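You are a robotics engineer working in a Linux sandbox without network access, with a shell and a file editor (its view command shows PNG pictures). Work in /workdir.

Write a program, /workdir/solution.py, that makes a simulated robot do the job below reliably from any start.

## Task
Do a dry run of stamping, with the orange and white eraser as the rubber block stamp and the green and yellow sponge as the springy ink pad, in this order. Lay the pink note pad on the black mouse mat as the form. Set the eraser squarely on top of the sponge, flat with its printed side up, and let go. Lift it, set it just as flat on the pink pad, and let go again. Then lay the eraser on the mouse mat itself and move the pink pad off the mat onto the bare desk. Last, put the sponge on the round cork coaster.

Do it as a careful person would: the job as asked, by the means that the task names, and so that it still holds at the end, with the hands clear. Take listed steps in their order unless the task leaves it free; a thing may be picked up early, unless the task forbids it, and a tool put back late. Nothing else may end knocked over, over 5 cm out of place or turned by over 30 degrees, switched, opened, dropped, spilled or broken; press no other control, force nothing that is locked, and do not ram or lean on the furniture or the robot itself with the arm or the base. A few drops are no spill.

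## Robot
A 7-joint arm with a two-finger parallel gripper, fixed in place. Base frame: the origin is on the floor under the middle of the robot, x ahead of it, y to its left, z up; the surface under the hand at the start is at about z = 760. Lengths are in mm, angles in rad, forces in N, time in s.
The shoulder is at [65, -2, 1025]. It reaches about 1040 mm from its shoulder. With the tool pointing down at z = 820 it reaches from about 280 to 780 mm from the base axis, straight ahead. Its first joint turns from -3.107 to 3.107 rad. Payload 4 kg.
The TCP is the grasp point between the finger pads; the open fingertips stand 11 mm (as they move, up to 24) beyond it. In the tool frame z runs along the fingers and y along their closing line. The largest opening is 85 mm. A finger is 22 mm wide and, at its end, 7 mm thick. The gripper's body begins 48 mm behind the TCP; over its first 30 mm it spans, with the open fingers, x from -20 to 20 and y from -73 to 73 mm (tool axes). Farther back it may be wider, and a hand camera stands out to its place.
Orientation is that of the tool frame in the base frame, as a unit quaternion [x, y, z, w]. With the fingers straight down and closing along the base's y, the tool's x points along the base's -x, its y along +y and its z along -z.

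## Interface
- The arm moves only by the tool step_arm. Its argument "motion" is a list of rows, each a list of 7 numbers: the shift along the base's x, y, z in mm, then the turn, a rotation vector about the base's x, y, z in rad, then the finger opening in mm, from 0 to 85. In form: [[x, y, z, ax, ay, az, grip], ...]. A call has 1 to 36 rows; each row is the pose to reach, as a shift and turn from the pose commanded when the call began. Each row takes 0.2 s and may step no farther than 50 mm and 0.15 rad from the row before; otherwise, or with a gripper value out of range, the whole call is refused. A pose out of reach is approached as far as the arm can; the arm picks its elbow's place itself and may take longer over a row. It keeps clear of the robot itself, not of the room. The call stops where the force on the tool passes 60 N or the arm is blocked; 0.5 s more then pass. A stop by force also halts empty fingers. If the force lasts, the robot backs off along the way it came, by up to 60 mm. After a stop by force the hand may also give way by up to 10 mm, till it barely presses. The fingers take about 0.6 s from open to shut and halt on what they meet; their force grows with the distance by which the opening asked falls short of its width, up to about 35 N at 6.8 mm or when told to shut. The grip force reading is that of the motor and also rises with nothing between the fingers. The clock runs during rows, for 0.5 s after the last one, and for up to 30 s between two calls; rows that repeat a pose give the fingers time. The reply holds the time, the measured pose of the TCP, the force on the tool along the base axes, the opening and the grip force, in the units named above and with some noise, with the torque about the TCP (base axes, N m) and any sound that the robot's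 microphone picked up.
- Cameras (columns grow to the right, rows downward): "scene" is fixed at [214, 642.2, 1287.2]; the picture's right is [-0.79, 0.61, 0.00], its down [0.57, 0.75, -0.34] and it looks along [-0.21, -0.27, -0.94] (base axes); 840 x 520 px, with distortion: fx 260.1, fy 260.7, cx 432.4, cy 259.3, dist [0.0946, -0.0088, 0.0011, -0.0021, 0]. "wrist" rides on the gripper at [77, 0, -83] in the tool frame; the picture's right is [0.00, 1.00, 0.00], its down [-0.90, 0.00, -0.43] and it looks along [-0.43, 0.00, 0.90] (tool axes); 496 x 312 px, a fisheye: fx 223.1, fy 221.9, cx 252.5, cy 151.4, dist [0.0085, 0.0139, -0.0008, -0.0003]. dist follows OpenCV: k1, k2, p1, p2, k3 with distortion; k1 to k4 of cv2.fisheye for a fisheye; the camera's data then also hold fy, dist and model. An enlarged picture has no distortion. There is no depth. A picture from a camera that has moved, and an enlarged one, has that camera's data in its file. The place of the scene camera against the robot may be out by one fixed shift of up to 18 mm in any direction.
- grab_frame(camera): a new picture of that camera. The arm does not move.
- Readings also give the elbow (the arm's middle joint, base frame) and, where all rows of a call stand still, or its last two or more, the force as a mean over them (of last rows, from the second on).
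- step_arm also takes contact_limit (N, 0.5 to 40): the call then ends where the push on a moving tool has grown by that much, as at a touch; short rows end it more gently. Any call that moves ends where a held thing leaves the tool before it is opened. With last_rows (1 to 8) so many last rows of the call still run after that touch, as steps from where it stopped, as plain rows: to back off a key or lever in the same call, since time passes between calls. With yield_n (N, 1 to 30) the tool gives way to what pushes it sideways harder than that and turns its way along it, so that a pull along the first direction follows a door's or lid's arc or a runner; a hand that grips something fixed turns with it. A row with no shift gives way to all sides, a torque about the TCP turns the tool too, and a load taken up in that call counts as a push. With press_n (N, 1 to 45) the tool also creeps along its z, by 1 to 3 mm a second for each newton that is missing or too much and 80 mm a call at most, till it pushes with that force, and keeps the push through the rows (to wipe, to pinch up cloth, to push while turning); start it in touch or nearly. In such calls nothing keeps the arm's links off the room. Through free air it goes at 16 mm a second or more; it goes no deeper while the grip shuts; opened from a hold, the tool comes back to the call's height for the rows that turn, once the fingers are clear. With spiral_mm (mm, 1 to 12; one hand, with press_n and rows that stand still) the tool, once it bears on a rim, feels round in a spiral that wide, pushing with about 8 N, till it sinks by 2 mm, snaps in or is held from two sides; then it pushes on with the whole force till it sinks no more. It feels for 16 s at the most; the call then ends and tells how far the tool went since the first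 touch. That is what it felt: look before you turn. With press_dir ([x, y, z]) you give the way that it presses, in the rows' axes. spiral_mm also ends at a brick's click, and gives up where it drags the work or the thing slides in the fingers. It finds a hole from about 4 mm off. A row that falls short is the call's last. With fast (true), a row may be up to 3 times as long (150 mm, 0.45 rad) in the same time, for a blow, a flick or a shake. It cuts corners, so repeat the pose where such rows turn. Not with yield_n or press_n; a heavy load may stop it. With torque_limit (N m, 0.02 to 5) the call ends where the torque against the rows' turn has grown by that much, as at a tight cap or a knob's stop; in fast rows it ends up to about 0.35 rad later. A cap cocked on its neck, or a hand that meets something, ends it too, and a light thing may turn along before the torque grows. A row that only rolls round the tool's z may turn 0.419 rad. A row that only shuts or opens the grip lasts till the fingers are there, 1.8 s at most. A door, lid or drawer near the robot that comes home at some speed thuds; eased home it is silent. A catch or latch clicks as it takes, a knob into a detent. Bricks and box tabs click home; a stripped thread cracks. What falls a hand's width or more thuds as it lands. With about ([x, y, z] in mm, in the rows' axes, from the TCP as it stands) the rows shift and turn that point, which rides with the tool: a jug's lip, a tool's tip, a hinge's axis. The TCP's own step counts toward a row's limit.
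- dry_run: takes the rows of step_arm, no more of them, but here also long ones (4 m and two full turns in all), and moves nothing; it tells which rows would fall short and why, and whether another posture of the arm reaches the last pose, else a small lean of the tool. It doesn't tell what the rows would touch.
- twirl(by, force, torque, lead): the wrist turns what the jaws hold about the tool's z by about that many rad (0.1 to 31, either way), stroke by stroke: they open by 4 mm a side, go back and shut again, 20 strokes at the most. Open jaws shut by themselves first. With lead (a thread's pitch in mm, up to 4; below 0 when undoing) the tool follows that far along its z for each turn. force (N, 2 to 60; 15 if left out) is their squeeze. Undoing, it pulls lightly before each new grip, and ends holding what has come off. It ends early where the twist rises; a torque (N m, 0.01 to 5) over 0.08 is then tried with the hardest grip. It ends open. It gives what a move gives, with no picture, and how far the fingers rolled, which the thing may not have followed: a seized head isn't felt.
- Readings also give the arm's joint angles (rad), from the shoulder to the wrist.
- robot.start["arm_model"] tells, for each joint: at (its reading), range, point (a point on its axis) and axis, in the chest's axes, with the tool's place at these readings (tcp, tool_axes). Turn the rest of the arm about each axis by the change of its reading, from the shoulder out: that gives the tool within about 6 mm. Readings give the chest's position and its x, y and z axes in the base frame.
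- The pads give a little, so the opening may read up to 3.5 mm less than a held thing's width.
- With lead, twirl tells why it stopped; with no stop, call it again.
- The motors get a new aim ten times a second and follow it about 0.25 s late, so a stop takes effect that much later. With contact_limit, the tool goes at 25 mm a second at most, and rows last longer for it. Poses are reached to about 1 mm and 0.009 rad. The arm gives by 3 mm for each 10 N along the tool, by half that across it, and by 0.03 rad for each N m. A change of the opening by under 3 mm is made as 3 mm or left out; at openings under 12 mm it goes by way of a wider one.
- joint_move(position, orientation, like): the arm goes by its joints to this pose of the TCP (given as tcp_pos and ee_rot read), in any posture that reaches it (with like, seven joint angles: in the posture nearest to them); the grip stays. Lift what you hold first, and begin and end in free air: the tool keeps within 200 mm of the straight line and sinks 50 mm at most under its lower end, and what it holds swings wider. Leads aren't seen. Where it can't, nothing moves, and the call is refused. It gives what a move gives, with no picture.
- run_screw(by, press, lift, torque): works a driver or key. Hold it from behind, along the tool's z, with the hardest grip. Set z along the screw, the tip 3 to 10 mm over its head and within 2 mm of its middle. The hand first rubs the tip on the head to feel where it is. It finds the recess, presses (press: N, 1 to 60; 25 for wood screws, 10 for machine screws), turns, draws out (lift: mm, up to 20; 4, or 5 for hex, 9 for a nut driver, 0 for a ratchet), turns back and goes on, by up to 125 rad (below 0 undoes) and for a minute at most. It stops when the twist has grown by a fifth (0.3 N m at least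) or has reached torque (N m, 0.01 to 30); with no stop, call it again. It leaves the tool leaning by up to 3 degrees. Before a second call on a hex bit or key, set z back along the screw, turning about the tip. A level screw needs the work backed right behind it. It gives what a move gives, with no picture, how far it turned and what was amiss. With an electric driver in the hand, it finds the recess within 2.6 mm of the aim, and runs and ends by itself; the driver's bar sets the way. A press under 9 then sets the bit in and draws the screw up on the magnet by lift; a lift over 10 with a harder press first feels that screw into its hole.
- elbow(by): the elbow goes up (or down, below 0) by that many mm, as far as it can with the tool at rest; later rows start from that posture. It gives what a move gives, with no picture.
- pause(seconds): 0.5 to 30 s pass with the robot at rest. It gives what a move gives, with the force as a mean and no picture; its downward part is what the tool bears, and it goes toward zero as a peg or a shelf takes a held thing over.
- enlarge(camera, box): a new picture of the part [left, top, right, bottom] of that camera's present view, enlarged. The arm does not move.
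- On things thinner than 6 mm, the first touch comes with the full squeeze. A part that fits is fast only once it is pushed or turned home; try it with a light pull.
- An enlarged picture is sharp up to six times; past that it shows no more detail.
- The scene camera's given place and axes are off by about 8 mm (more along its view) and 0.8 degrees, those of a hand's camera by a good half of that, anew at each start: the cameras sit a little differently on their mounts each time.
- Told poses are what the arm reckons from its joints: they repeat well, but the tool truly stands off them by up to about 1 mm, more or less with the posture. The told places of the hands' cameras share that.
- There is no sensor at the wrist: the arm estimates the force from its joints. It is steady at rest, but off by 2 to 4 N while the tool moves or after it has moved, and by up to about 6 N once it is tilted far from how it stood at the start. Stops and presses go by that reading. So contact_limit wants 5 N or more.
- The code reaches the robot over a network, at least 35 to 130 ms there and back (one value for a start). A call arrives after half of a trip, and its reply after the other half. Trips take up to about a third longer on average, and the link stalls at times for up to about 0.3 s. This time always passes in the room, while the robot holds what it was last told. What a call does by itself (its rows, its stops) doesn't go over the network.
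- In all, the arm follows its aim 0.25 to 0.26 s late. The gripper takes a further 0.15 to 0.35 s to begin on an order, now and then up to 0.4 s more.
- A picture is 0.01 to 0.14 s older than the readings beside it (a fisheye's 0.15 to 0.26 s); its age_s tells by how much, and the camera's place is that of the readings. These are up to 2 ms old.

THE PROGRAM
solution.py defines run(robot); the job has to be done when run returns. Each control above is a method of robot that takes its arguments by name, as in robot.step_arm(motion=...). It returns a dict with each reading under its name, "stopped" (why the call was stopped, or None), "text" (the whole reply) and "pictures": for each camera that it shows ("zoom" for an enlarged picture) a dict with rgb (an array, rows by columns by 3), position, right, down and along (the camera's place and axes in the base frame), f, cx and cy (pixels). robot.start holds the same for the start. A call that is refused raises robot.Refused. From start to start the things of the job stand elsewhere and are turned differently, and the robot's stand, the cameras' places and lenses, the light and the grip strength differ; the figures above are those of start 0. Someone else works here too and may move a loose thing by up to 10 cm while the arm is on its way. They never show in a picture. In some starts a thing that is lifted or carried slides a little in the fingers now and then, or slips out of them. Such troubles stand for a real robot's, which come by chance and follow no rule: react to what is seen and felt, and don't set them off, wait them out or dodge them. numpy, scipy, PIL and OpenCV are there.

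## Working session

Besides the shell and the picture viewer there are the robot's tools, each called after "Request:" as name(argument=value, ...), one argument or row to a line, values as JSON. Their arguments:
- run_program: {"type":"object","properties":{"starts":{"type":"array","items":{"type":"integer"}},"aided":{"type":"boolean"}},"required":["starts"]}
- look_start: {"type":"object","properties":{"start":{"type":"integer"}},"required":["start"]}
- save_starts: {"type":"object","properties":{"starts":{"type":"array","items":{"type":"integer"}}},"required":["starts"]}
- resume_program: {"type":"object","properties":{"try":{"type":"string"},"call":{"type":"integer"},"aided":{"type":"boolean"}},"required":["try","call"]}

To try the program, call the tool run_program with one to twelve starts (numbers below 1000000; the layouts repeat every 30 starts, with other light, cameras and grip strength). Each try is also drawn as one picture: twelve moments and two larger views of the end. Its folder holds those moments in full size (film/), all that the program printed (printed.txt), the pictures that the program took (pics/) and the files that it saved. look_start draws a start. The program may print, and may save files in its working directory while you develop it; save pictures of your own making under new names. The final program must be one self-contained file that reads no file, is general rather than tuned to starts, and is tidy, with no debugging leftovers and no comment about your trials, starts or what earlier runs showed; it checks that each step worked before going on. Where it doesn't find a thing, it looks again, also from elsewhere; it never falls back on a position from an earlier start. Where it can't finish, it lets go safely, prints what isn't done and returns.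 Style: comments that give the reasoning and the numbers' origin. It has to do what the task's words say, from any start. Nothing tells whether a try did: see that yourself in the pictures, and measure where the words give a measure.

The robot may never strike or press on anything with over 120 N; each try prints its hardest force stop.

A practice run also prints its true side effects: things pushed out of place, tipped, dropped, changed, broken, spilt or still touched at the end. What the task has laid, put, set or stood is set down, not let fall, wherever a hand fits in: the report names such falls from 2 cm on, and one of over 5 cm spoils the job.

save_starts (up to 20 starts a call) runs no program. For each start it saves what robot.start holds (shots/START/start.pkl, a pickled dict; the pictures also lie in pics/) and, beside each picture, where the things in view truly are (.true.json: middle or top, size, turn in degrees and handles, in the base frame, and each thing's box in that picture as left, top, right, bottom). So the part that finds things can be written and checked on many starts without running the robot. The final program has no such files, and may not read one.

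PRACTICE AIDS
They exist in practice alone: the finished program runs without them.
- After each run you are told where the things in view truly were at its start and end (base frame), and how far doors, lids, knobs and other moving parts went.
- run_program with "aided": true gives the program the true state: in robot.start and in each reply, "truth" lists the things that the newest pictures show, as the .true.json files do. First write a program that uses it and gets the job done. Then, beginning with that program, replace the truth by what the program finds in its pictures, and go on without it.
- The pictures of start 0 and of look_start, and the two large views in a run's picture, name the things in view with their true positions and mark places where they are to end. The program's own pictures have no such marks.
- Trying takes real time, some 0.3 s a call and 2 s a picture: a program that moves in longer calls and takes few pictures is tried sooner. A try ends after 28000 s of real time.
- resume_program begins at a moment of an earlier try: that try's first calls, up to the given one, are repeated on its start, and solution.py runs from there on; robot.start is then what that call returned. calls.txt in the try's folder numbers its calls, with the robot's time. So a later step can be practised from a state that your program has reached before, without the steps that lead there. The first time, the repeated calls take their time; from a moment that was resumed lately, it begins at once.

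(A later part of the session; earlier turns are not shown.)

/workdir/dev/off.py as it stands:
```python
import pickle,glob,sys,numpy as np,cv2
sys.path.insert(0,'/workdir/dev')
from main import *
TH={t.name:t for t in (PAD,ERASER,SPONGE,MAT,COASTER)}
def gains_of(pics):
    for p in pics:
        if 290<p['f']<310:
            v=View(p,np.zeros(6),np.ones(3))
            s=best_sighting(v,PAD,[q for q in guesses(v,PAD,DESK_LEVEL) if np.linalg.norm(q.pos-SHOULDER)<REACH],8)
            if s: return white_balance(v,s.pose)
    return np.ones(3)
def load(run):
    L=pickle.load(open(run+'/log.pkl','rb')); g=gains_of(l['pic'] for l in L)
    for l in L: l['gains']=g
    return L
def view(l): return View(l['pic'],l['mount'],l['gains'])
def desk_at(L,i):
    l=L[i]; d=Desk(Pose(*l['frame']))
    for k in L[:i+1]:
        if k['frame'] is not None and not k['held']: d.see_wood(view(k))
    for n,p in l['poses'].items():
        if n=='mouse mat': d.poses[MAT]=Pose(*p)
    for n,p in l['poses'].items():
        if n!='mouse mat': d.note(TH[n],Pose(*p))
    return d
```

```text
truly, parts that move: number pad dot key slides from 0 (shut) to 4 (open) mm: -0 at the start, -0 to -0 on the way, -0 at the end; number pad enter key slides from 0 (shut) to 4 (open) mm: -0 at the start, -0 to -0 on the way, -0 at the end; number pad zero key slides from 0 (shut) to 4 (open) mm: -0 at the start, -0 to -0 on the way, -0 at the end; number pad three key slides from 0 (shut) to 4 (open) mm: -0 at the start, -0 to -0 on the way, -0 at the end; number pad two key slides from 0 (shut) to 4 (open) mm: -0 at the start, -0 to -0 on the way, -0 at the end; right key slides from 0 (shut) to 4 (open) mm: -0 at the start, -0 to -0 on the way, -0 at the end; number pad one key slides from 0 (shut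) to 4 (open) mm: -0 at the start, -0 to -0 on the way, -0 at the end; number pad six key slides from 0 (shut) to 4 (open) mm: -0 at the start, -0 to -0 on the way, -0 at the end
Done.

start 229: the program ran to its end; ended at 292 s after 146 calls; force stops 0; side effects: none; picture: runs/043_start229/film.png
truly, at the start (base frame, mm): sticky notes middle [350.0, 350.0, 765.0], turned -45.0 degrees; mouse mat middle [611.0, 268.0, 761.0], turned -46.0 degrees; eraser middle [257.0, 460.0, 766.0], turned -58.0 degrees; sponge middle [700.0, 276.0, 779.0]; plywood desk top [601.0, 460.0, 760.0], turned -45.0 degrees; coaster middle [35.0, 691.0, 763.0], turned -134.0 degrees; second alt key middle [279.0, 510.0, 785.0], slid to -0.0 (shut 0.0, open 4.0); fn key middle [296.0, 494.0, 785.0], slid to -0.0 (shut 0.0, open 4.0); space key middle [228.0, 560.0, 785.0], slid to -0.0 (shut 0.0, open 4.0); menu key middle [313.0, 477.0, 785.0], slid to -0.0 (shut 0.0, open 4.0); comma key middle [280.0, 536.0, 786.0], slid to -0.0 (shut 0.0, open 4.0); dot key middle [294.0, 522.0, 786.0], slid to -0.0 (shut 0.0, open 4.0); m key middle [267.0, 549.0, 786.0], slid to -0.0 (shut 0.0, open 4.0); slash key middle [307.0, 509.0, 786.0], slid to -0.0 (shut 0.0, open 4.0); n key middle [253.0, 562.0, 786.0], slid to -0.0 (shut 0.0, open 4.0); second ctrl key middle [330.0, 460.0, 785.0], slid to -0.0 (shut 0.0, open 4.0)
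truly, at the end (base frame, mm): sticky notes middle [354.0, 348.0, 765.0], turned -44.0 degrees; mouse mat middle [611.0, 268.0, 761.0], turned -46.0 degrees; eraser middle [636.0, 237.0, 769.0], turned 135.0 degrees; sponge middle [40.0, 691.0, 782.0]; plywood desk top [601.0, 460.0, 760.0], turned -45.0 degrees; coaster middle [35.0, 691.0, 763.0], turned -134.0 degrees; right mouse button middle [565.0, 309.0, 789.0], slid to -0.0 (shut 0.0, open 1.0); scroll wheel middle [554.0, 319.0, 786.0], turned to -0.0 degrees (shut 0.0, open 360.0); computer mouse middle [533.0, 294.0, 783.0], turned -45.0 degrees; left mouse button middle [542.0, 329.0, 789.0], slid to -0.0 (shut 0.0, open 1.0); number pad plus key middle [467.0, 393.0, 788.0], slid to -0.0 (shut 0.0, open 4.0); number pad enter key middle [440.0, 366.0, 786.0], slid to -0.0 (shut 0.0, open 4.0); number pad minus key middle [487.0, 413.0, 790.0], slid to -0.0 (shut 0.0, open 4.0); lock key middle [504.0, 430.0, 791.0], slid to -0.0 (shut 0.0, open 4.0); monitor power button middle [706.0, 447.0, 945.0], slid to -0.0 (shut 0.0, open 2.0); computer glass door middle [834.0, 225.0, 996.0], turned to 0.0 degrees (shut 0.0, open 48.0)
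truly, parts that move: second alt key slides from 0 (shut) to 4 (open) mm: -0 at the start, -0 to -0 on the way, -0 at the end; fn key slides from 0 (shut) to 4 (open) mm: -0 at the start, -0 to -0 on the way, -0 at the end; space key slides from 0 (shut) to 4 (open) mm: -0 at the start, -0 to -0 on the way, -0 at the end; menu key slides from 0 (shut) to 4 (open) mm: -0 at the start, -0 to -0 on the way, -0 at the end; comma key slides from 0 (shut) to 4 (open) mm: -0 at the start, -0 to -0 on the way, -0 at the end; dot key slides from 0 (shut) to 4 (open) mm: -0 at the start, -0 to -0 on the way, -0 at the end; m key slides from 0 (shut) to 4 (open) mm: -0 at the start, -0 to -0 on the way, -0 at the end; slash key slides from 0 (shut) to 4 (open) mm: -0 at the start, -0 to -0 on the way, -0 at the end
Mishap: the note pad did not lie still while the camera was calibrated
Done.

start 230: the program ran to its end; ended at 261 s after 133 calls; force stops 0; side effects: none; picture: runs/043_start230/film.png
truly, at the start (base frame, mm): sticky notes middle [350.0, 350.0, 765.0], turned -45.0 degrees; mouse mat middle [611.0, 268.0, 761.0], turned -46.0 degrees; eraser middle [193.0, 514.0, 766.0], turned -43.0 degrees; sponge middle [700.0, 276.0, 779.0]; plywood desk top [601.0, 460.0, 760.0], turned -45.0 degrees; coaster middle [226.0, 866.0, 763.0], turned 48.0 degrees; computer mouse middle [533.0, 294.0, 783.0], turned -45.0 degrees; right mouse button middle [565.0, 309.0, 789.0], slid to -0.0 (shut 0.0, open 1.0); left mouse button middle [542.0, 329.0, 789.0], slid to -0.0 (shut 0.0, open 1.0); number pad enter key middle [440.0, 366.0, 786.0], slid to -0.0 (shut 0.0, open 4.0); number pad dot key middle [420.0, 372.0, 785.0], slid to -0.0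 (shut 0.0, open 4.0); number pad three key middle [433.0, 386.0, 786.0], slid to -0.0 (shut 0.0, open 4.0); number pad zero key middle [399.0, 392.0, 785.0], slid to -0.0 (shut 0.0, open 4.0); number pad plus key middle [467.0, 393.0, 788.0], slid to -0.0 (shut 0.0, open 4.0); number pad two key middle [420.0, 399.0, 786.0], slid to -0.0 (shut 0.0, open 4.0); number pad six key middle [446.0, 399.0, 787.0], slid to -0.0 (shut 0.0, open 4.0)
truly, at the end (base frame, mm): sticky notes middle [355.0, 346.0, 765.0], turned -45.0 degrees; mouse mat middle [611.0, 268.0, 761.0], turned -46.0 degrees; eraser middle [637.0, 234.0, 769.0], turned -45.0 degrees; sponge middle [229.0, 863.0, 782.0]; plywood desk top [601.0, 460.0, 760.0], turned -45.0 degrees; coaster middle [226.0, 865.0, 763.0], turned 48.0 degrees; right mouse button middle [565.0, 309.0, 789.0], slid to -0.0 (shut 0.0, open 1.0); scroll wheel middle [553.0, 319.0, 786.0], turned to -0.0 degrees (shut 0.0, open 360.0); computer mouse middle [533.0, 294.0, 783.0], turned -45.0 degrees; left mouse button middle [542.0, 329.0, 789.0], slid to -0.0 (shut 0.0, open 1.0); forward thumb button middle [517.0, 323.0, 784.0], slid to -0.0 (shut 0.0, open 1.0); number pad enter key middle [440.0, 366.0, 786.0], slid to -0.0 (shut 0.0, open 4.0); number pad plus key middle [467.0, 393.0, 788.0], slid to -0.0 (shut 0.0, open 4.0); number pad minus key middle [487.0, 413.0, 790.0], slid to -0.0 (shut 0.0, open 4.0); lock key middle [504.0, 430.0, 791.0], slid to -0.0 (shut 0.0, open 4.0); computer glass door middle [834.0, 225.0, 996.0], turned to 0.0 degrees (shut 0.0, open 48.0)
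truly, parts that move: right mouse button slides from 0 (shut) to 1 (open) mm: -0 at the start, -0 to -0 on the way, -0 at the end; left mouse button slides from 0 (shut) to 1 (open) mm: -0 at the start, -0 to -0 on the way, -0 at the end; number pad enter key slides from 0 (shut) to 4 (open) mm: -0 at the start, -0 to -0 on the way, -0 at the end; number pad dot key slides from 0 (shut) to 4 (open) mm: -0 at the start, -0 to -0 on the way, -0 at the end; number pad three key slides from 0 (shut) to 4 (open) mm: -0 at the start, -0 to -0 on the way, -0 at the end; number pad zero key slides from 0 (shut) to 4 (open) mm: -0 at the start, -0 to -0 on the way, -0 at the end; number pad plus key slides from 0 (shut) to 4 (open) mm: -0 at the start, -0 to -0 on the way, -0 at the end; number pad two key slides from 0 (shut) to 4 (open) mm: -0 at the start, -0 to -0 on the way, -0 at the end
Done.

start 231: the program ran to its end; ended at 256 s after 131 calls; force stops 0; side effects: none; picture: runs/043_start231/film.png
truly, at the start (base frame, mm): sticky notes middle [279.0, 350.0, 765.0], turned -45.0 degrees; mouse mat middle [540.0, 268.0, 761.0], turned -46.0 degrees; eraser middle [191.0, 431.0, 766.0], turned -45.0 degrees; sponge middle [629.0, 276.0, 779.0]; plywood desk top [530.0, 460.0, 760.0], turned -45.0 degrees; coaster middle [4.0, 716.0, 763.0], turned 41.0 degrees; left mouse button middle [471.0, 329.0, 789.0], slid to -0.0 (shut 0.0, open 1.0); computer mouse middle [462.0, 294.0, 783.0], turned -45.0 degrees; scroll wheel middle [483.0, 319.0, 786.0], turned to -0.0 degrees (shut 0.0, open 360.0); right mouse button middle [494.0, 309.0, 789.0], slid to -0.0 (shut 0.0, open 1.0); number pad enter key middle [369.0, 366.0, 786.0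], slid to -0.0 (shut 0.0, open 4.0); number pad plus key middle [396.0, 393.0, 788.0], slid to -0.0 (shut 0.0, open 4.0); number pad dot key middle [349.0, 372.0, 785.0], slid to -0.0 (shut 0.0, open 4.0); number pad three key middle [362.0, 386.0, 786.0], slid to -0.0 (shut 0.0, open 4.0); number pad six key middle [376.0, 399.0, 787.0], slid to -0.0 (shut 0.0, open 4.0); number pad minus key middle [416.0, 413.0, 790.0], slid to -0.0 (shut 0.0, open 4.0)
truly, at the end (base frame, mm): sticky notes middle [282.0, 349.0, 765.0], turned -45.0 degrees; mouse mat middle [540.0, 268.0, 761.0], turned -46.0 degrees; eraser middle [564.0, 234.0, 769.0], turned -45.0 degrees; sponge middle [8.0, 716.0, 782.0]; plywood desk top [530.0, 460.0, 760.0], turned -45.0 degrees; coaster middle [4.0, 715.0, 763.0], turned 41.0 degrees; right mouse button middle [494.0, 309.0, 789.0], slid to -0.0 (shut 0.0, open 1.0); scroll wheel middle [483.0, 319.0, 786.0], turned to -0.0 degrees (shut 0.0, open 360.0); computer mouse middle [462.0, 294.0, 783.0], turned -45.0 degrees; left mouse button middle [471.0, 329.0, 789.0], slid to -0.0 (shut 0.0, open 1.0); forward thumb button middle [446.0, 323.0, 784.0], slid to -0.0 (shut 0.0, open 1.0); number pad enter key middle [369.0, 366.0, 786.0], slid to -0.0 (shut 0.0, open 4.0); number pad plus key middle [396.0, 393.0, 788.0], slid to -0.0 (shut 0.0, open 4.0); number pad minus key middle [416.0, 413.0, 790.0], slid to -0.0 (shut 0.0, open 4.0); lock key middle [433.0, 430.0, 791.0], slid to -0.0 (shut 0.0, open 4.0); computer glass door middle [764.0, 225.0, 996.0], turned to 0.0 degrees (shut 0.0, open 48.0)
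truly, parts that move: left mouse button slides from 0 (shut) to 1 (open) mm: -0 at the start, -0 to -0 on the way, -0 at the end; scroll wheel turns from 0 (shut) to 360 (open) degrees: -0 at the start, -0 to -0 on the way, -0 at the end; right mouse button slides from 0 (shut) to 1 (open) mm: -0 at the start, -0 to -0 on the way, -0 at the end; number pad enter key slides from 0 (shut) to 4 (open) mm: -0 at the start, -0 to -0 on the way, -0 at the end; number pad plus key slides from 0 (shut) to 4 (open) mm: -0 at the start, -0 to -0 on the way, -0 at the end; number pad dot key slides from 0 (shut) to 4 (open) mm: -0 at the start, -0 to -0 on the way, -0 at the end; number pad three key slides from 0 (shut) to 4 (open) mm: -0 at the start, -0 to -0 on the way, -0 at the end; number pad six key slides from 0 (shut) to 4 (open) mm: -0 at the start, -0 to -0 on the way, -0 at the end
Done.

start 232: the program ran to its end; ended at 290 s after 149 calls; force stops 0; side effects: none; picture: runs/043_start232/film.png
truly, at the start (base frame, mm): sticky notes middle [445.0, 50.0, 765.0], turned -90.0 degrees; mouse mat middle [572.0, -193.0, 761.0], turned -91.0 degrees; eraser middle [428.0, 311.0, 766.0], turned 34.0 degrees; sponge middle [640.0, -250.0, 779.0]; plywood desk top [700.0, -50.0, 760.0], turned -90.0 degrees; coaster middle [478.0, 510.0, 763.0], turned -96.0 degrees; number pad dot key middle [510.0, 16.0, 785.0], slid to -0.0 (shut 0.0, open 4.0); number pad zero key middle [510.0, 45.0, 785.0], slid to -0.0 (shut 0.0, open 4.0); number pad enter key middle [520.0, -3.0, 786.0], slid to -0.0 (shut 0.0, open 4.0); number pad three key middle [529.0, 16.0, 786.0], slid to -0.0 (shut 0.0, open 4.0); number pad two key middle [529.0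, 35.0, 786.0], slid to -0.0 (shut 0.0, open 4.0); number pad one key middle [529.0, 54.0, 786.0], slid to -0.0 (shut 0.0, open 4.0); right key middle [509.0, 78.0, 785.0], slid to -0.0 (shut 0.0, open 4.0); number pad six key middle [548.0, 17.0, 787.0], slid to -0.0 (shut 0.0, open 4.0); number pad five key middle [548.0, 36.0, 787.0], slid to -0.0 (shut 0.0, open 4.0); number pad four key middle [548.0, 55.0, 787.0], slid to -0.0 (shut 0.0, open 4.0)
truly, at the end (base frame, mm): sticky notes middle [445.0, 44.0, 765.0], turned -90.0 degrees; mouse mat middle [572.0, -193.0, 761.0], turned -91.0 degrees; eraser middle [564.0, -227.0, 769.0], turned -90.0 degrees; sponge middle [477.0, 508.0, 782.0]; plywood desk top [700.0, -50.0, 760.0], turned -90.0 degrees; coaster middle [478.0, 510.0, 763.0], turned -96.0 degrees; right mouse button middle [568.0, -131.0, 789.0], slid to -0.0 (shut 0.0, open 1.0); scroll wheel middle [567.0, -116.0, 786.0], turned to -0.0 degrees (shut 0.0, open 360.0); computer mouse middle [535.0, -119.0, 783.0], turned -90.0 degrees; left mouse button middle [566.0, -101.0, 789.0], slid to -0.0 (shut 0.0, open 1.0); number pad enter key middle [520.0, -3.0, 786.0], slid to -0.0 (shut 0.0, open 4.0); number pad plus key middle [558.0, -2.0, 788.0], slid to -0.0 (shut 0.0, open 4.0); number pad minus key middle [586.0, -2.0, 790.0], slid to -0.0 (shut 0.0, open 4.0); lock key middle [610.0, -2.0, 791.0], slid to -0.0 (shut 0.0, open 4.0); number pad three key middle [529.0, 16.0, 786.0], slid to -0.0 (shut 0.0, open 4.0); number pad six key middle [548.0, 17.0, 787.0], slid to -0.0 (shut 0.0, open 4.0)
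truly, parts that move: number pad dot key slides from 0 (shut) to 4 (open) mm: -0 at the start, -0 to -0 on the way, -0 at the end; number pad zero key slides from 0 (shut) to 4 (open) mm: -0 at the start, -0 to -0 on the way, -0 at the end; number pad enter key slides from 0 (shut) to 4 (open) mm: -0 at the start, -0 to -0 on the way, -0 at the end; number pad three key slides from 0 (shut) to 4 (open) mm: -0 at the start, -0 to -0 on the way, -0 at the end; number pad two key slides from 0 (shut) to 4 (open) mm: -0 at the start, -0 to -0 on the way, -0 at the end; number pad one key slides from 0 (shut) to 4 (open) mm: -0 at the start, -0 to -0 on the way, -0 at the end; right key slides from 0 (shut) to 4 (open) mm: -0 at the start, -0 to -0 on the way, -0 at the end; number pad six key slides from 0 (shut) to 4 (open) mm: -0 at the start, -0 to -0 on the way, -0 at the end
Mishap: the eraser does not sit in the fingers as it should
Done.

start 233: the program ran to its end; ended at 252 s after 131 calls; force stops 0; side effects: none; picture: runs/043_start233/film.png
truly, at the start (base frame, mm): sticky notes middle [315.0, 456.0, 765.0], turned -45.0 degrees; mouse mat middle [576.0, 374.0, 761.0], turned -46.0 degrees; eraser middle [211.0, 546.0, 766.0], turned -136.0 degrees; sponge middle [665.0, 382.0, 779.0]; plywood desk top [566.0, 566.0, 760.0], turned -45.0 degrees; coaster middle [77.0, 866.0, 763.0], turned -136.0 degrees; second ctrl key middle [294.0, 566.0, 785.0], slid to -0.0 (shut 0.0, open 4.0); menu key middle [277.0, 583.0, 785.0], slid to -0.0 (shut 0.0, open 4.0); left key middle [313.0, 548.0, 785.0], slid to -0.0 (shut 0.0, open 4.0); fn key middle [260.0, 600.0, 785.0], slid to -0.0 (shut 0.0, open 4.0); down key middle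 [327.0, 535.0, 785.0], slid to -0.0 (shut 0.0, open 4.0); second alt key middle [243.0, 617.0, 785.0], slid to -0.0 (shut 0.0, open 4.0); right key middle [340.0, 521.0, 785.0], slid to -0.0 (shut 0.0, open 4.0); second shift key middle [298.0, 590.0, 786.0], slid to -0.0 (shut 0.0, open 4.0); slash key middle [272.0, 615.0, 786.0], slid to -0.0 (shut 0.0, open 4.0); up key middle [340.0, 548.0, 786.0], slid to -0.0 (shut 0.0, open 4.0)
truly, at the end (base frame, mm): sticky notes middle [320.0, 452.0, 765.0], turned -44.0 degrees; mouse mat middle [576.0, 374.0, 761.0], turned -46.0 degrees; eraser middle [599.0, 342.0, 769.0], turned 135.0 degrees; sponge middle [82.0, 866.0, 782.0]; plywood desk top [566.0, 566.0, 760.0], turned -45.0 degrees; coaster middle [77.0, 866.0, 763.0], turned -136.0 degrees; right mouse button middle [530.0, 415.0, 789.0], slid to -0.0 (shut 0.0, open 1.0); computer mouse middle [498.0, 400.0, 783.0], turned -45.0 degrees; scroll wheel middle [518.0, 425.0, 786.0], turned to -0.0 degrees (shut 0.0, open 360.0); left mouse button middle [507.0, 435.0, 789.0], slid to -0.0 (shut 0.0, open 1.0); back thumb button middle [471.0, 417.0, 784.0], slid to -0.0 (shut 0.0, open 1.0); forward thumb button middle [482.0, 429.0, 784.0], slid to -0.0 (shut 0.0, open 1.0); number pad enter key middle [405.0, 472.0, 786.0], slid to -0.0 (shut 0.0, open 4.0); number pad plus key middle [432.0, 499.0, 788.0], slid to -0.0 (shut 0.0, open 4.0); number pad minus key middle [452.0, 519.0, 790.0], slid to -0.0 (shut 0.0, open 4.0); lock key middle [468.0, 536.0, 791.0], slid to -0.0 (shut 0.0, open 4.0)
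truly, parts that move: second ctrl key slides from 0 (shut) to 4 (open) mm: -0 at the start, -0 to -0 on the way, -0 at the end; menu key slides from 0 (shut) to 4 (open) mm: -0 at the start, -0 to -0 on the way, -0 at the end; left key slides from 0 (shut) to 4 (open) mm: -0 at the start, -0 to -0 on the way, -0 at the end; fn key slides from 0 (shut) to 4 (open) mm: -0 at the start, -0 to -0 on the way, -0 at the end; down key slides from 0 (shut) to 4 (open) mm: -0 at the start, -0 to -0 on the way, -0 at the end; second alt key slides from 0 (shut) to 4 (open) mm: -0 at the start, -0 to -0 on the way, -0 at the end; right key slides from 0 (shut) to 4 (open) mm: -0 at the start, -0 to -0 on the way, -0 at the end; second shift key slides from 0 (shut) to 4 (open) mm: -0 at the start, -0 to -0 on the way, -0 at the end
Done.
```

```bash
cd /workdir; python3 dev/rel.py dev/v.png runs/043_start22[2-7] && python3 dev/rel.py dev/v2.png runs/043_start22[89] runs/043_start23[0-3]; cat dev/rel.py; cat runs/043_start232/calls.txt | cut -c1-170 | sed -n 30,110p
```

```text
[6, 7, 6, 6, 6, 7]
[6, 6, 6, 6, 8, 5]
"""Montage of the pictures taken right after each release."""
import sys, glob, cv2, numpy as np
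rows=[]
for d in sys.argv[2:]:
    calls=[l.split() for l in open(d+'/calls.txt')]
    t=[float(c[1]) for c in calls]; k=[c[3][:2] for c in calls]
    pics=sorted(glob.glob(d+'/pics/*zoom.png')); n=-1; got=[]
    for i in range(len(k)):
        if k[i]!='en': continue
        n+=1
        if i>4 and k[i-1]==k[i-2]==k[i-3]=='st' and 1.75<t[i-1]-t[i-2]<2.45 and 0.75<t[i-2]-t[i-3]<2.1 and t[i]>45:
            im=cv2.imread(pics[n]); h,w=im.shape[:2]
            im=cv2.resize(im[int(.05*h):int(.75*h),int(.15*w):int(.85*w)],(170,170),interpolation=cv2.INTER_AREA)
            im=(255*(im/255.)**0.75).astype(np.uint8)
            cv2.putText(im,f"{d[-3:]} {t[i]:.0f}s",(3,14),0,0.45,(255,255,0),1); got.append(im)
    rows.append(got)
m=max(map(len,rows))
cv2.imwrite(sys.argv[1],np.vstack([np.hstack(r+[np.zeros((170,170,3),np.uint8)]*(m-len(r))) for r in rows]))
print([len(r) for r in rows])
30 59.0 s elbow
31 61.8 s step_arm
32 66.0 s step_arm
33 66.2 s enlarge
34 67.9 s step_arm
35 71.0 s step_arm
36 72.4 s step_arm
37 74.1 s step_arm
38 74.2 s enlarge
39 79.2 s step_arm
40 81.0 s step_arm
41 82.2 s step_arm
42 84.3 s step_arm
43 84.4 s enlarge
44 89.0 s step_arm
45 92.7 s step_arm
46 92.8 s enlarge
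47 94.6 s step_arm
48 97.6 s step_arm
49 99.4 s step_arm
50 101.0 s step_arm
51 101.2 s enlarge
52 109.0 s step_arm
53 109.2 s enlarge
54 112.7 s step_arm
55 112.8 s enlarge
56 114.8 s step_arm
57 117.4 s step_arm
58 118.7 s step_arm
59 120.7 s step_arm
60 120.8 s enlarge
61 123.8 s elbow
62 125.5 s step_arm
63 127.7 s step_arm
64 127.8 s enlarge
65 129.8 s step_arm
66 132.8 s step_arm
67 134.1 s step_arm
68 135.7 s step_arm
69 135.8 s enlarge
70 138.0 s step_arm
71 138.2 s enlarge
72 142.2 s step_arm
73 142.4 s enlarge
74 144.3 s step_arm
75 146.7 s step_arm
76 148.1 s step_arm
77 150.2 s step_arm
78 150.3 s enlarge
79 152.7 s step_arm
80 153.0 s enlarge
81 155.9 s step_arm
82 159.1 s step_arm
83 159.3 s enlarge
84 161.1 s step_arm
85 164.1 s step_arm
86 165.3 s step_arm
87 167.4 s step_arm
88 167.6 s enlarge
89 169.5 s step_arm
90 170.9 s step_arm
91 172.0 s step_arm
92 174.0 s step_arm
93 176.1 s step_arm
94 176.2 s enlarge
95 178.8 s step_arm
96 178.9 s enlarge
97 181.7 s step_arm
98 184.9 s step_arm
99 185.1 s enlarge
100 186.9 s step_arm
101 190.0 s step_arm
102 191.9 s step_arm
103 193.5 s step_arm
104 193.7 s enlarge
105 197.7 s step_arm
106 200.2 s step_arm
107 201.5 s step_arm
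108 203.6 s step_arm
109 203.7 s enlarge
110 206.3 s elbow
```

View /workdir/dev/v.png

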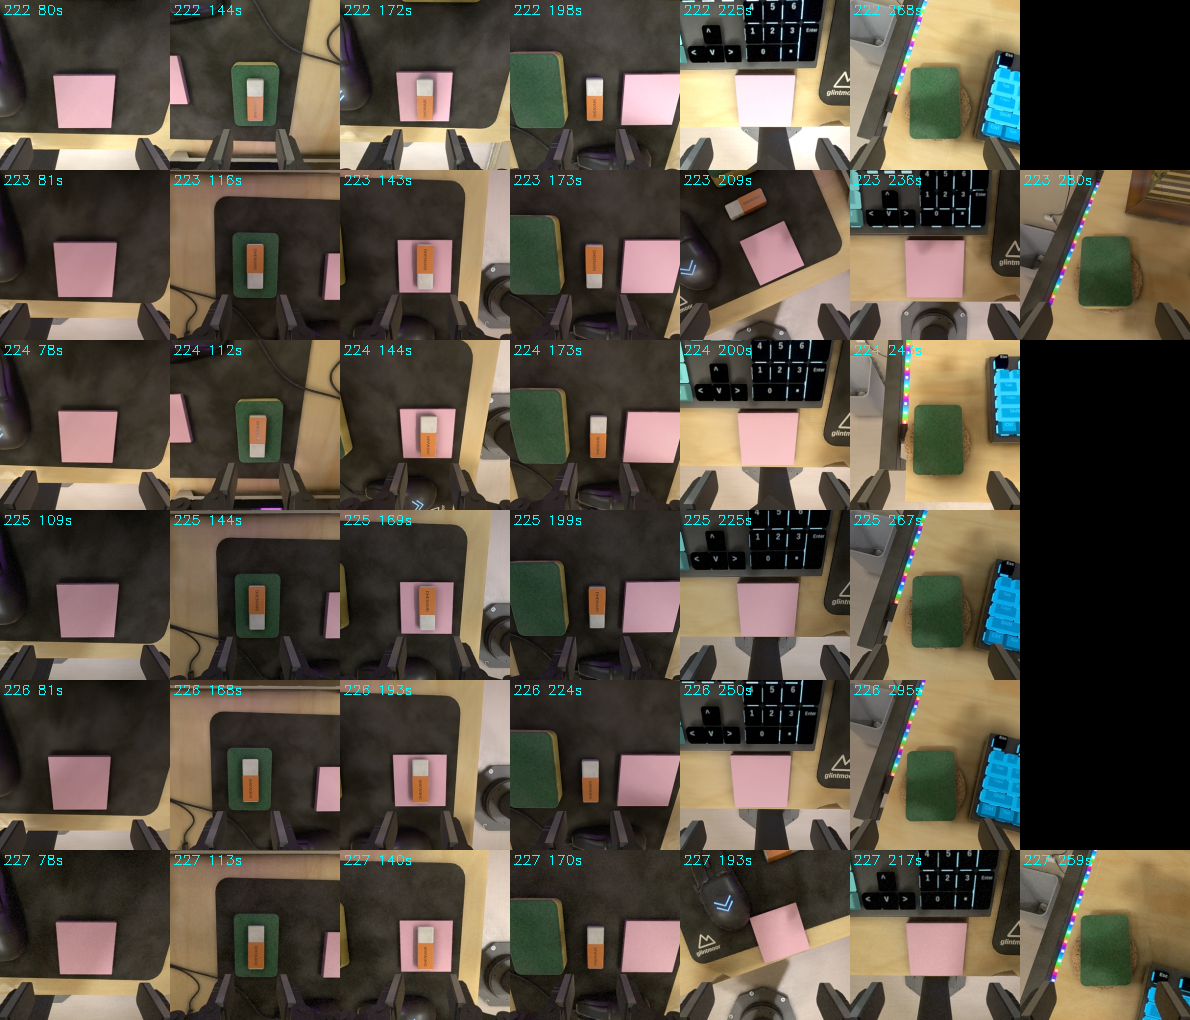

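View /workdir/dev/v2.png

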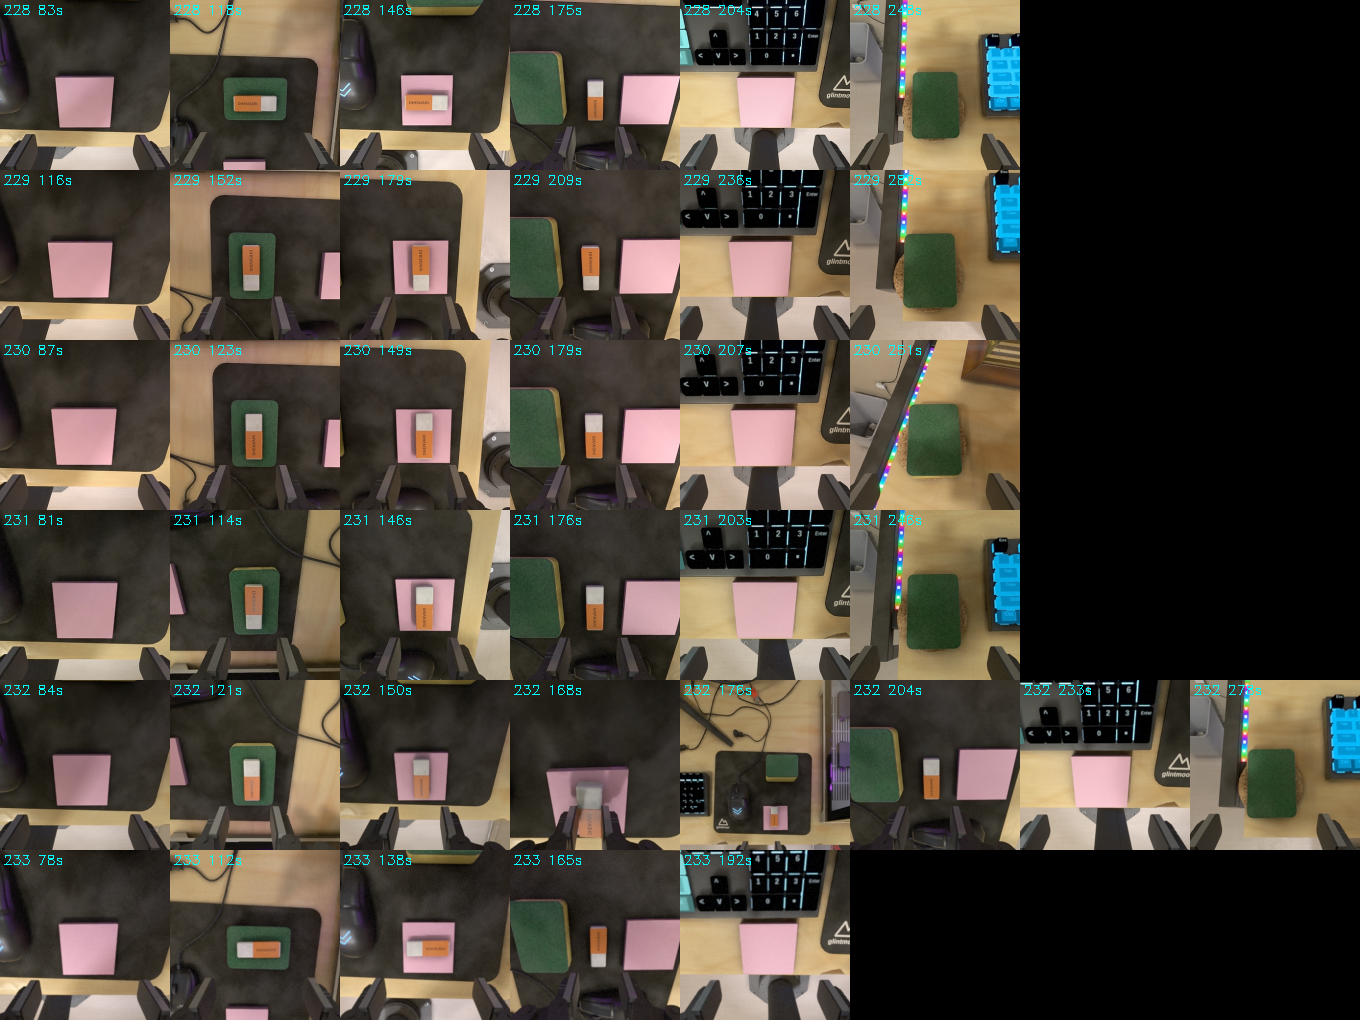

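```bash
cd /workdir && cat dev/t33.py; python3 dev/t33.py runs/043_start232 83 88 99 104
```

```text
import sys,json; sys.path.insert(0,'/workdir/dev')
from off import *
def raw(run):
    for f in sorted(glob.glob(run+'/pics/*zoom.png')):
        j=json.load(open(f[:-4]+'.json')); j['rgb']=cv2.imread(f)[...,::-1]; j['file']=f
        yield j
run=sys.argv[1]; want=[int(a) for a in sys.argv[2:]]
g=gains_of(raw(run)); print('gains',g.round(3))
ns=[int(l.split()[0]) for l in open(run+'/calls.txt') if 'enlarge' in l]
top=[];bot=[]
for n,p in zip(ns,raw(run)):
    if n not in want: continue
    v=View(p,np.zeros(6),g); m=orange(v)
    im=np.ascontiguousarray(p['rgb'][...,::-1]); o=im.copy(); o[m]=(255,0,255)
    top.append(cv2.resize(im,(300,300))); bot.append(cv2.resize(o,(300,300)))
    w=(v.blue<-0.3)&(v.red>0.1)&(v.g>15)
    print(n,'wood-ish red pct',np.percentile(v.red[w],[10,50,75,90,99]).round(2))
    for lo,hi in ((20,45),(45,70),(70,100),(100,255)):
        k=w&(v.g>lo)&(v.g<=hi)
        if k.sum()>200: print('    g',lo,hi,k.sum(),'red',np.percentile(v.red[k],[25,50,75]).round(2),'blue',np.percentile(v.blue[k],[25,50,75]).round(2))
    s=best_sighting(v,ERASER,guesses(v,ERASER,760),0); print('   ',s and (s.pose.pos.round(1),round(s.fit,2)))
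    if s:
        patch=s.pose.apply(grid(np.linspace(-15,15,12),np.linspace(-9,9,7),[0])[:,:,0]+ERASER.middle)
        print('    sleeve',[np.percentile(v.sample(a,patch),[10,50,90]).round(2) for a in (v.red,v.blue,v.g)])
cv2.imwrite('dev/v.png',np.vstack([np.hstack(top),np.hstack(bot)]))
gains [1.021 1.    0.966]
83 wood-ish red pct [0.11 0.17 0.2  0.24 0.46]
    g 20 45 12586 red [0.12 0.13 0.16] blue [-0.37 -0.34 -0.32]
    g 45 70 1032 red [0.19 0.21 0.23] blue [-0.47 -0.4  -0.35]
    g 70 100 2468 red [0.17 0.2  0.27] blue [-0.4  -0.35 -0.34]
    g 100 255 20269 red [0.18 0.19 0.22] blue [-0.46 -0.45 -0.41]
    None
88 wood-ish red pct [0.11 0.16 0.19 0.22 0.5 ]
    g 20 45 15336 red [0.11 0.13 0.15] blue [-0.37 -0.34 -0.32]
    g 45 70 1089 red [0.19 0.21 0.27] blue [-0.47 -0.43 -0.36]
    g 70 100 820 red [0.18 0.21 0.27] blue [-0.43 -0.39 -0.34]
    g 100 255 17758 red [0.18 0.19 0.21] blue [-0.45 -0.44 -0.4 ]
    (array([ 476.6, -228.5,  760. ]), np.float64(0.52))
    sleeve [array([0.33, 0.43, 0.49]), array([-0.4 , -0.3 , -0.19]), array([ 93.91, 103.01, 111.09])]
99 wood-ish red pct [0.11 0.16 0.19 0.23 0.45]
    g 20 45 13716 red [0.12 0.13 0.15] blue [-0.37 -0.34 -0.32]
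    g 45 70 1096 red [0.2  0.21 0.24] blue [-0.47 -0.41 -0.36]
    g 70 100 1240 red [0.18 0.2  0.25] blue [-0.43 -0.38 -0.34]
    g 100 255 20021 red [0.18 0.19 0.21] blue [-0.46 -0.44 -0.4 ]
    None
104 wood-ish red pct [0.11 0.15 0.18 0.2  0.5 ]
    g 20 45 24534 red [0.12 0.13 0.15] blue [-0.37 -0.34 -0.32]
    g 45 70 1365 red [0.18 0.2  0.28] blue [-0.47 -0.41 -0.37]
    g 70 100 540 red [0.18 0.19 0.21] blue [-0.44 -0.41 -0.38]
    g 100 255 13642 red [0.17 0.18 0.19] blue [-0.44 -0.42 -0.39]
    None
```

View /workdir/dev/v.png

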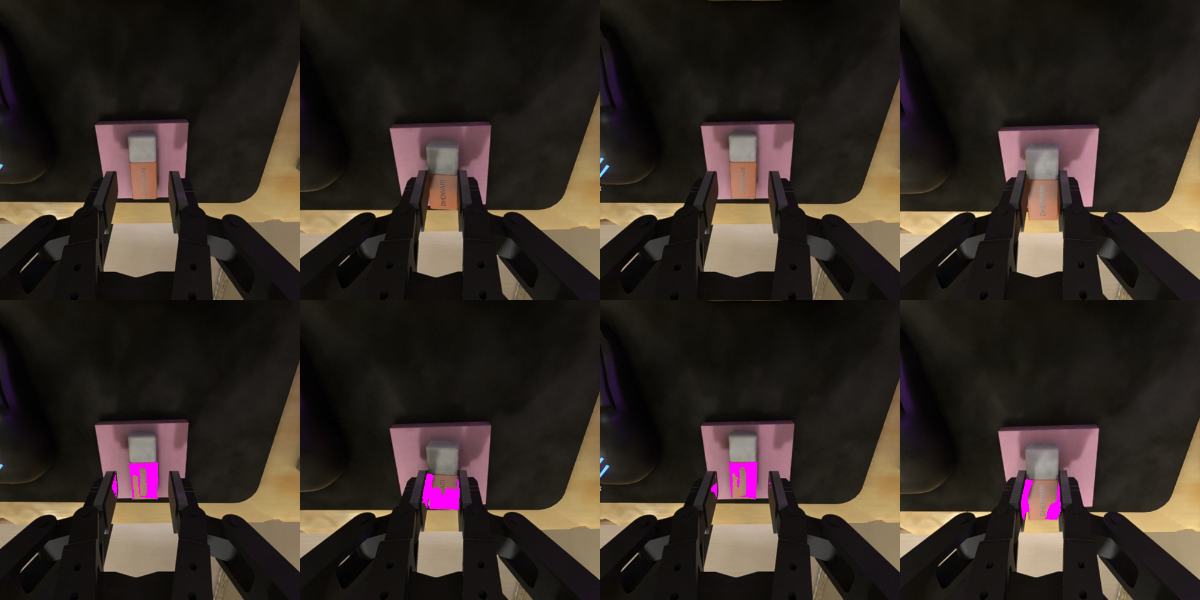

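Request:
run_program(
  starts=[234,235,236,237,238,239,240,241,242,243,244,245],
)

```text
start 234: the program ran to its end; ended at 252 s after 130 calls; force stops 0; side effects: none; picture: runs/044_start234/film.png
truly, at the start (base frame, mm): sticky notes middle [315.0, 315.0, 765.0], turned -45.0 degrees; mouse mat middle [575.0, 233.0, 761.0], turned -46.0 degrees; eraser middle [176.0, 422.0, 766.0], turned -156.0 degrees; sponge middle [665.0, 241.0, 779.0]; plywood desk top [566.0, 424.0, 760.0], turned -45.0 degrees; coaster middle [60.0, 675.0, 763.0], turned -45.0 degrees; fn key middle [260.0, 459.0, 785.0], slid to -0.0 (shut 0.0, open 4.0); second alt key middle [243.0, 475.0, 785.0], slid to -0.0 (shut 0.0, open 4.0); slash key middle [272.0, 474.0, 786.0], slid to -0.0 (shut 0.0, open 4.0); dot key middle [258.0, 487.0, 786.0], slid to -0.0 (shut 0.0, open 4.0); menu key middle [277.0, 442.0, 785.0], slid to -0.0 (shut 0.0, open 4.0); comma key middle [245.0, 500.0, 786.0], slid to -0.0 (shut 0.0, open 4.0); semicolon key middle [278.0, 494.0, 787.0], slid to -0.0 (shut 0.0, open 4.0); second shift key middle [297.0, 449.0, 786.0], slid to -0.0 (shut 0.0, open 4.0); quote key middle [292.0, 481.0, 787.0], slid to -0.0 (shut 0.0, open 4.0); l key middle [265.0, 507.0, 787.0], slid to -0.0 (shut 0.0, open 4.0)
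truly, at the end (base frame, mm): sticky notes middle [318.0, 312.0, 765.0], turned -45.0 degrees; mouse mat middle [576.0, 233.0, 761.0], turned -46.0 degrees; eraser middle [600.0, 202.0, 769.0], turned 135.0 degrees; sponge middle [58.0, 679.0, 782.0]; plywood desk top [566.0, 424.0, 760.0], turned -45.0 degrees; coaster middle [60.0, 675.0, 763.0], turned -45.0 degrees; right mouse button middle [530.0, 274.0, 789.0], slid to -0.0 (shut 0.0, open 1.0); scroll wheel middle [518.0, 284.0, 786.0], turned to -0.0 degrees (shut 0.0, open 360.0); computer mouse middle [498.0, 259.0, 783.0], turned -45.0 degrees; left mouse button middle [507.0, 294.0, 789.0], slid to -0.0 (shut 0.0, open 1.0); forward thumb button middle [482.0, 288.0, 784.0], slid to -0.0 (shut 0.0, open 1.0); number pad plus key middle [431.0, 358.0, 788.0], slid to -0.0 (shut 0.0, open 4.0); number pad enter key middle [405.0, 330.0, 786.0], slid to -0.0 (shut 0.0, open 4.0); number pad minus key middle [451.0, 378.0, 790.0], slid to -0.0 (shut 0.0, open 4.0); lock key middle [468.0, 395.0, 791.0], slid to -0.0 (shut 0.0, open 4.0); monitor power button middle [671.0, 412.0, 945.0], slid to -0.0 (shut 0.0, open 2.0)
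truly, parts that move: fn key slides from 0 (shut) to 4 (open) mm: -0 at the start, -0 to -0 on the way, -0 at the end; second alt key slides from 0 (shut) to 4 (open) mm: -0 at the start, -0 to -0 on the way, -0 at the end; slash key slides from 0 (shut) to 4 (open) mm: -0 at the start, -0 to -0 on the way, -0 at the end; dot key slides from 0 (shut) to 4 (open) mm: -0 at the start, -0 to -0 on the way, -0 at the end; menu key slides from 0 (shut) to 4 (open) mm: -0 at the start, -0 to -0 on the way, -0 at the end; comma key slides from 0 (shut) to 4 (open) mm: -0 at the start, -0 to -0 on the way, -0 at the end; semicolon key slides from 0 (shut) to 4 (open) mm: -0 at the start, -0 to -0 on the way, -0 at the end; second shift key slides from 0 (shut) to 4 (open) mm: -0 at the start, -0 to -0 on the way, -0 at the end
Done.

start 235: the program ran to its end; ended at 266 s after 137 calls; force stops 0; side effects: none; picture: runs/044_start235/film.png
truly, at the start (base frame, mm): sticky notes middle [350.0, 421.0, 765.0], turned -45.0 degrees; mouse mat middle [611.0, 339.0, 761.0], turned -46.0 degrees; eraser middle [262.0, 484.0, 766.0], turned 10.0 degrees; sponge middle [700.0, 346.0, 779.0]; plywood desk top [601.0, 530.0, 760.0], turned -45.0 degrees; coaster middle [56.0, 769.0, 763.0], turned -48.0 degrees; computer mouse middle [533.0, 364.0, 783.0], turned -45.0 degrees; right mouse button middle [565.0, 380.0, 789.0], slid to -0.0 (shut 0.0, open 1.0); headset middle [854.0, 119.0, 1258.0], turned -45.0 degrees; left mouse button middle [542.0, 400.0, 789.0], slid to -0.0 (shut 0.0, open 1.0)
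truly, at the end (base frame, mm): sticky notes middle [356.0, 419.0, 765.0], turned -44.0 degrees; mouse mat middle [611.0, 339.0, 761.0], turned -46.0 degrees; eraser middle [636.0, 311.0, 769.0], turned -45.0 degrees; sponge middle [59.0, 769.0, 782.0]; plywood desk top [601.0, 530.0, 760.0], turned -45.0 degrees; coaster middle [56.0, 769.0, 763.0], turned -48.0 degrees; right mouse button middle [565.0, 380.0, 789.0], slid to -0.0 (shut 0.0, open 1.0); scroll wheel middle [554.0, 390.0, 786.0], turned to -0.0 degrees (shut 0.0, open 360.0); computer mouse middle [533.0, 364.0, 783.0], turned -45.0 degrees; left mouse button middle [542.0, 400.0, 789.0], slid to -0.0 (shut 0.0, open 1.0); back thumb button middle [506.0, 382.0, 784.0], slid to -0.0 (shut 0.0, open 1.0); forward thumb button middle [517.0, 394.0, 784.0], slid to -0.0 (shut 0.0, open 1.0); number pad plus key middle [467.0, 463.0, 788.0], slid to -0.0 (shut 0.0, open 4.0); number pad enter key middle [440.0, 436.0, 786.0], slid to -0.0 (shut 0.0, open 4.0); number pad minus key middle [487.0, 484.0, 790.0], slid to -0.0 (shut 0.0, open 4.0); lock key middle [504.0, 501.0, 791.0], slid to -0.0 (shut 0.0, open 4.0)
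truly, parts that move: right mouse button slides from 0 (shut) to 1 (open) mm: -0 at the start, -0 to -0 on the way, -0 at the end; left mouse button slides from 0 (shut) to 1 (open) mm: -0 at the start, -0 to -0 on the way, -0 at the end; number pad dot key slides from 0 (shut) to 4 (open) mm: -0 at the start, -0 to -0 on the way, -0 at the end; number pad zero key slides from 0 (shut) to 4 (open) mm: -0 at the start, -0 to -0 on the way, -0 at the end; right key slides from 0 (shut) to 4 (open) mm: -0 at the start, -0 to -0 on the way, -0 at the end; number pad enter key slides from 0 (shut) to 4 (open) mm: -0 at the start, -0 to -0 on the way, -0 at the end; down key slides from 0 (shut) to 4 (open) mm: -0 at the start, -0 to -0 on the way, -0 at the end; number pad three key slides from 0 (shut) to 4 (open) mm: -0 at the start, -0 to -0 on the way, -0 at the end
Mishap: the note pad is no longer where it was
Done.

start 236: the program ran to its end; ended at 274 s after 141 calls; force stops 0; side effects: none; picture: runs/044_start236/film.png
truly, at the start (base frame, mm): sticky notes middle [315.0, 315.0, 765.0], turned -45.0 degrees; mouse mat middle [575.0, 233.0, 761.0], turned -46.0 degrees; eraser middle [242.0, 373.0, 766.0], turned 147.0 degrees; sponge middle [665.0, 241.0, 779.0]; plywood desk top [566.0, 424.0, 760.0], turned -45.0 degrees; coaster middle [150.0, 789.0, 763.0], turned 137.0 degrees; computer glass door middle [799.0, 190.0, 996.0], turned to 0.0 degrees (shut 0.0, open 48.0); computer mouse middle [498.0, 259.0, 783.0], turned -45.0 degrees; right mouse button middle [529.0, 274.0, 789.0], slid to -0.0 (shut 0.0, open 1.0); scroll wheel middle [518.0, 284.0, 786.0], turned to -0.0 degrees (shut 0.0, open 360.0); intake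 fan middle [831.0, -31.0, 865.0], turned to -0.0 degrees (shut 0.0, open 360.0); left mouse button middle [507.0, 294.0, 789.0], slid to -0.0 (shut 0.0, open 1.0); headset middle [819.0, 13.0, 1258.0], turned -45.0 degrees; number pad enter key middle [405.0, 330.0, 786.0], slid to -0.0 (shut 0.0, open 4.0); dust filter tray middle [859.0, 125.0, 775.0], slid to 0.0 (shut 0.0, open 190.0); number pad plus key middle [431.0, 358.0, 788.0], slid to -0.0 (shut 0.0, open 4.0)
truly, at the end (base frame, mm): sticky notes middle [318.0, 312.0, 765.0], turned -45.0 degrees; mouse mat middle [576.0, 233.0, 761.0], turned -46.0 degrees; eraser middle [598.0, 197.0, 769.0], turned -45.0 degrees; sponge middle [157.0, 792.0, 782.0]; plywood desk top [566.0, 424.0, 760.0], turned -45.0 degrees; coaster middle [150.0, 789.0, 763.0], turned 137.0 degrees; right mouse button middle [529.0, 274.0, 789.0], slid to -0.0 (shut 0.0, open 1.0); scroll wheel middle [518.0, 284.0, 786.0], turned to -0.0 degrees (shut 0.0, open 360.0); computer mouse middle [498.0, 258.0, 783.0], turned -45.0 degrees; left mouse button middle [507.0, 294.0, 789.0], slid to -0.0 (shut 0.0, open 1.0); forward thumb button middle [481.0, 288.0, 784.0], slid to -0.0 (shut 0.0, open 1.0); number pad enter key middle [405.0, 330.0, 786.0], slid to -0.0 (shut 0.0, open 4.0); number pad plus key middle [431.0, 358.0, 788.0], slid to -0.0 (shut 0.0, open 4.0); number pad minus key middle [451.0, 378.0, 790.0], slid to -0.0 (shut 0.0, open 4.0); lock key middle [468.0, 395.0, 791.0], slid to -0.0 (shut 0.0, open 4.0); computer glass door middle [799.0, 190.0, 996.0], turned to 0.0 degrees (shut 0.0, open 48.0)
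truly, parts that move: computer glass door turns from 0 (shut) to 48 (open) degrees: 0 at the start, 0 to 0 on the way, 0 at the end; right mouse button slides from 0 (shut) to 1 (open) mm: -0 at the start, -0 to -0 on the way, -0 at the end; scroll wheel turns from 0 (shut) to 360 (open) degrees: -0 at the start, -0 to -0 on the way, -0 at the end; intake fan turns from 0 (shut) to 360 (open) degrees: -0 at the start, -0 to -0 on the way, -0 at the end; left mouse button slides from 0 (shut) to 1 (open) mm: -0 at the start, -0 to -0 on the way, -0 at the end; number pad enter key slides from 0 (shut) to 4 (open) mm: -0 at the start, -0 to -0 on the way, -0 at the end; dust filter tray slides from 0 (shut) to 190 (open) mm: 0 at the start, 0 to 0 on the way, 0 at the end; number pad plus key slides from 0 (shut) to 4 (open) mm: -0 at the start, -0 to -0 on the way, -0 at the end
Mishap: the eraser is no longer where it was
Done.

start 237: the program ran to its end; ended at 257 s after 131 calls; force stops 0; side effects: none; picture: runs/044_start237/film.png
truly, at the start (base frame, mm): sticky notes middle [350.0, 421.0, 765.0], turned -45.0 degrees; mouse mat middle [611.0, 339.0, 761.0], turned -46.0 degrees; eraser middle [287.0, 480.0, 766.0], turned 66.0 degrees; sponge middle [700.0, 347.0, 779.0]; plywood desk top [601.0, 531.0, 760.0], turned -45.0 degrees; coaster middle [144.0, 861.0, 763.0], turned 39.0 degrees; second alt key middle [279.0, 581.0, 785.0], slid to -0.0 (shut 0.0, open 4.0); space key middle [228.0, 631.0, 785.0], slid to -0.0 (shut 0.0, open 4.0); fn key middle [296.0, 565.0, 785.0], slid to -0.0 (shut 0.0, open 4.0); menu key middle [313.0, 548.0, 785.0], slid to -0.0 (shut 0.0, open 4.0); m key middle [266.0, 620.0, 786.0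], slid to -0.0 (shut 0.0, open 4.0); comma key middle [280.0, 607.0, 786.0], slid to -0.0 (shut 0.0, open 4.0); n key middle [253.0, 633.0, 786.0], slid to -0.0 (shut 0.0, open 4.0); dot key middle [294.0, 593.0, 786.0], slid to -0.0 (shut 0.0, open 4.0); second ctrl key middle [330.0, 531.0, 785.0], slid to -0.0 (shut 0.0, open 4.0); b key middle [239.0, 647.0, 786.0], slid to -0.0 (shut 0.0, open 4.0)
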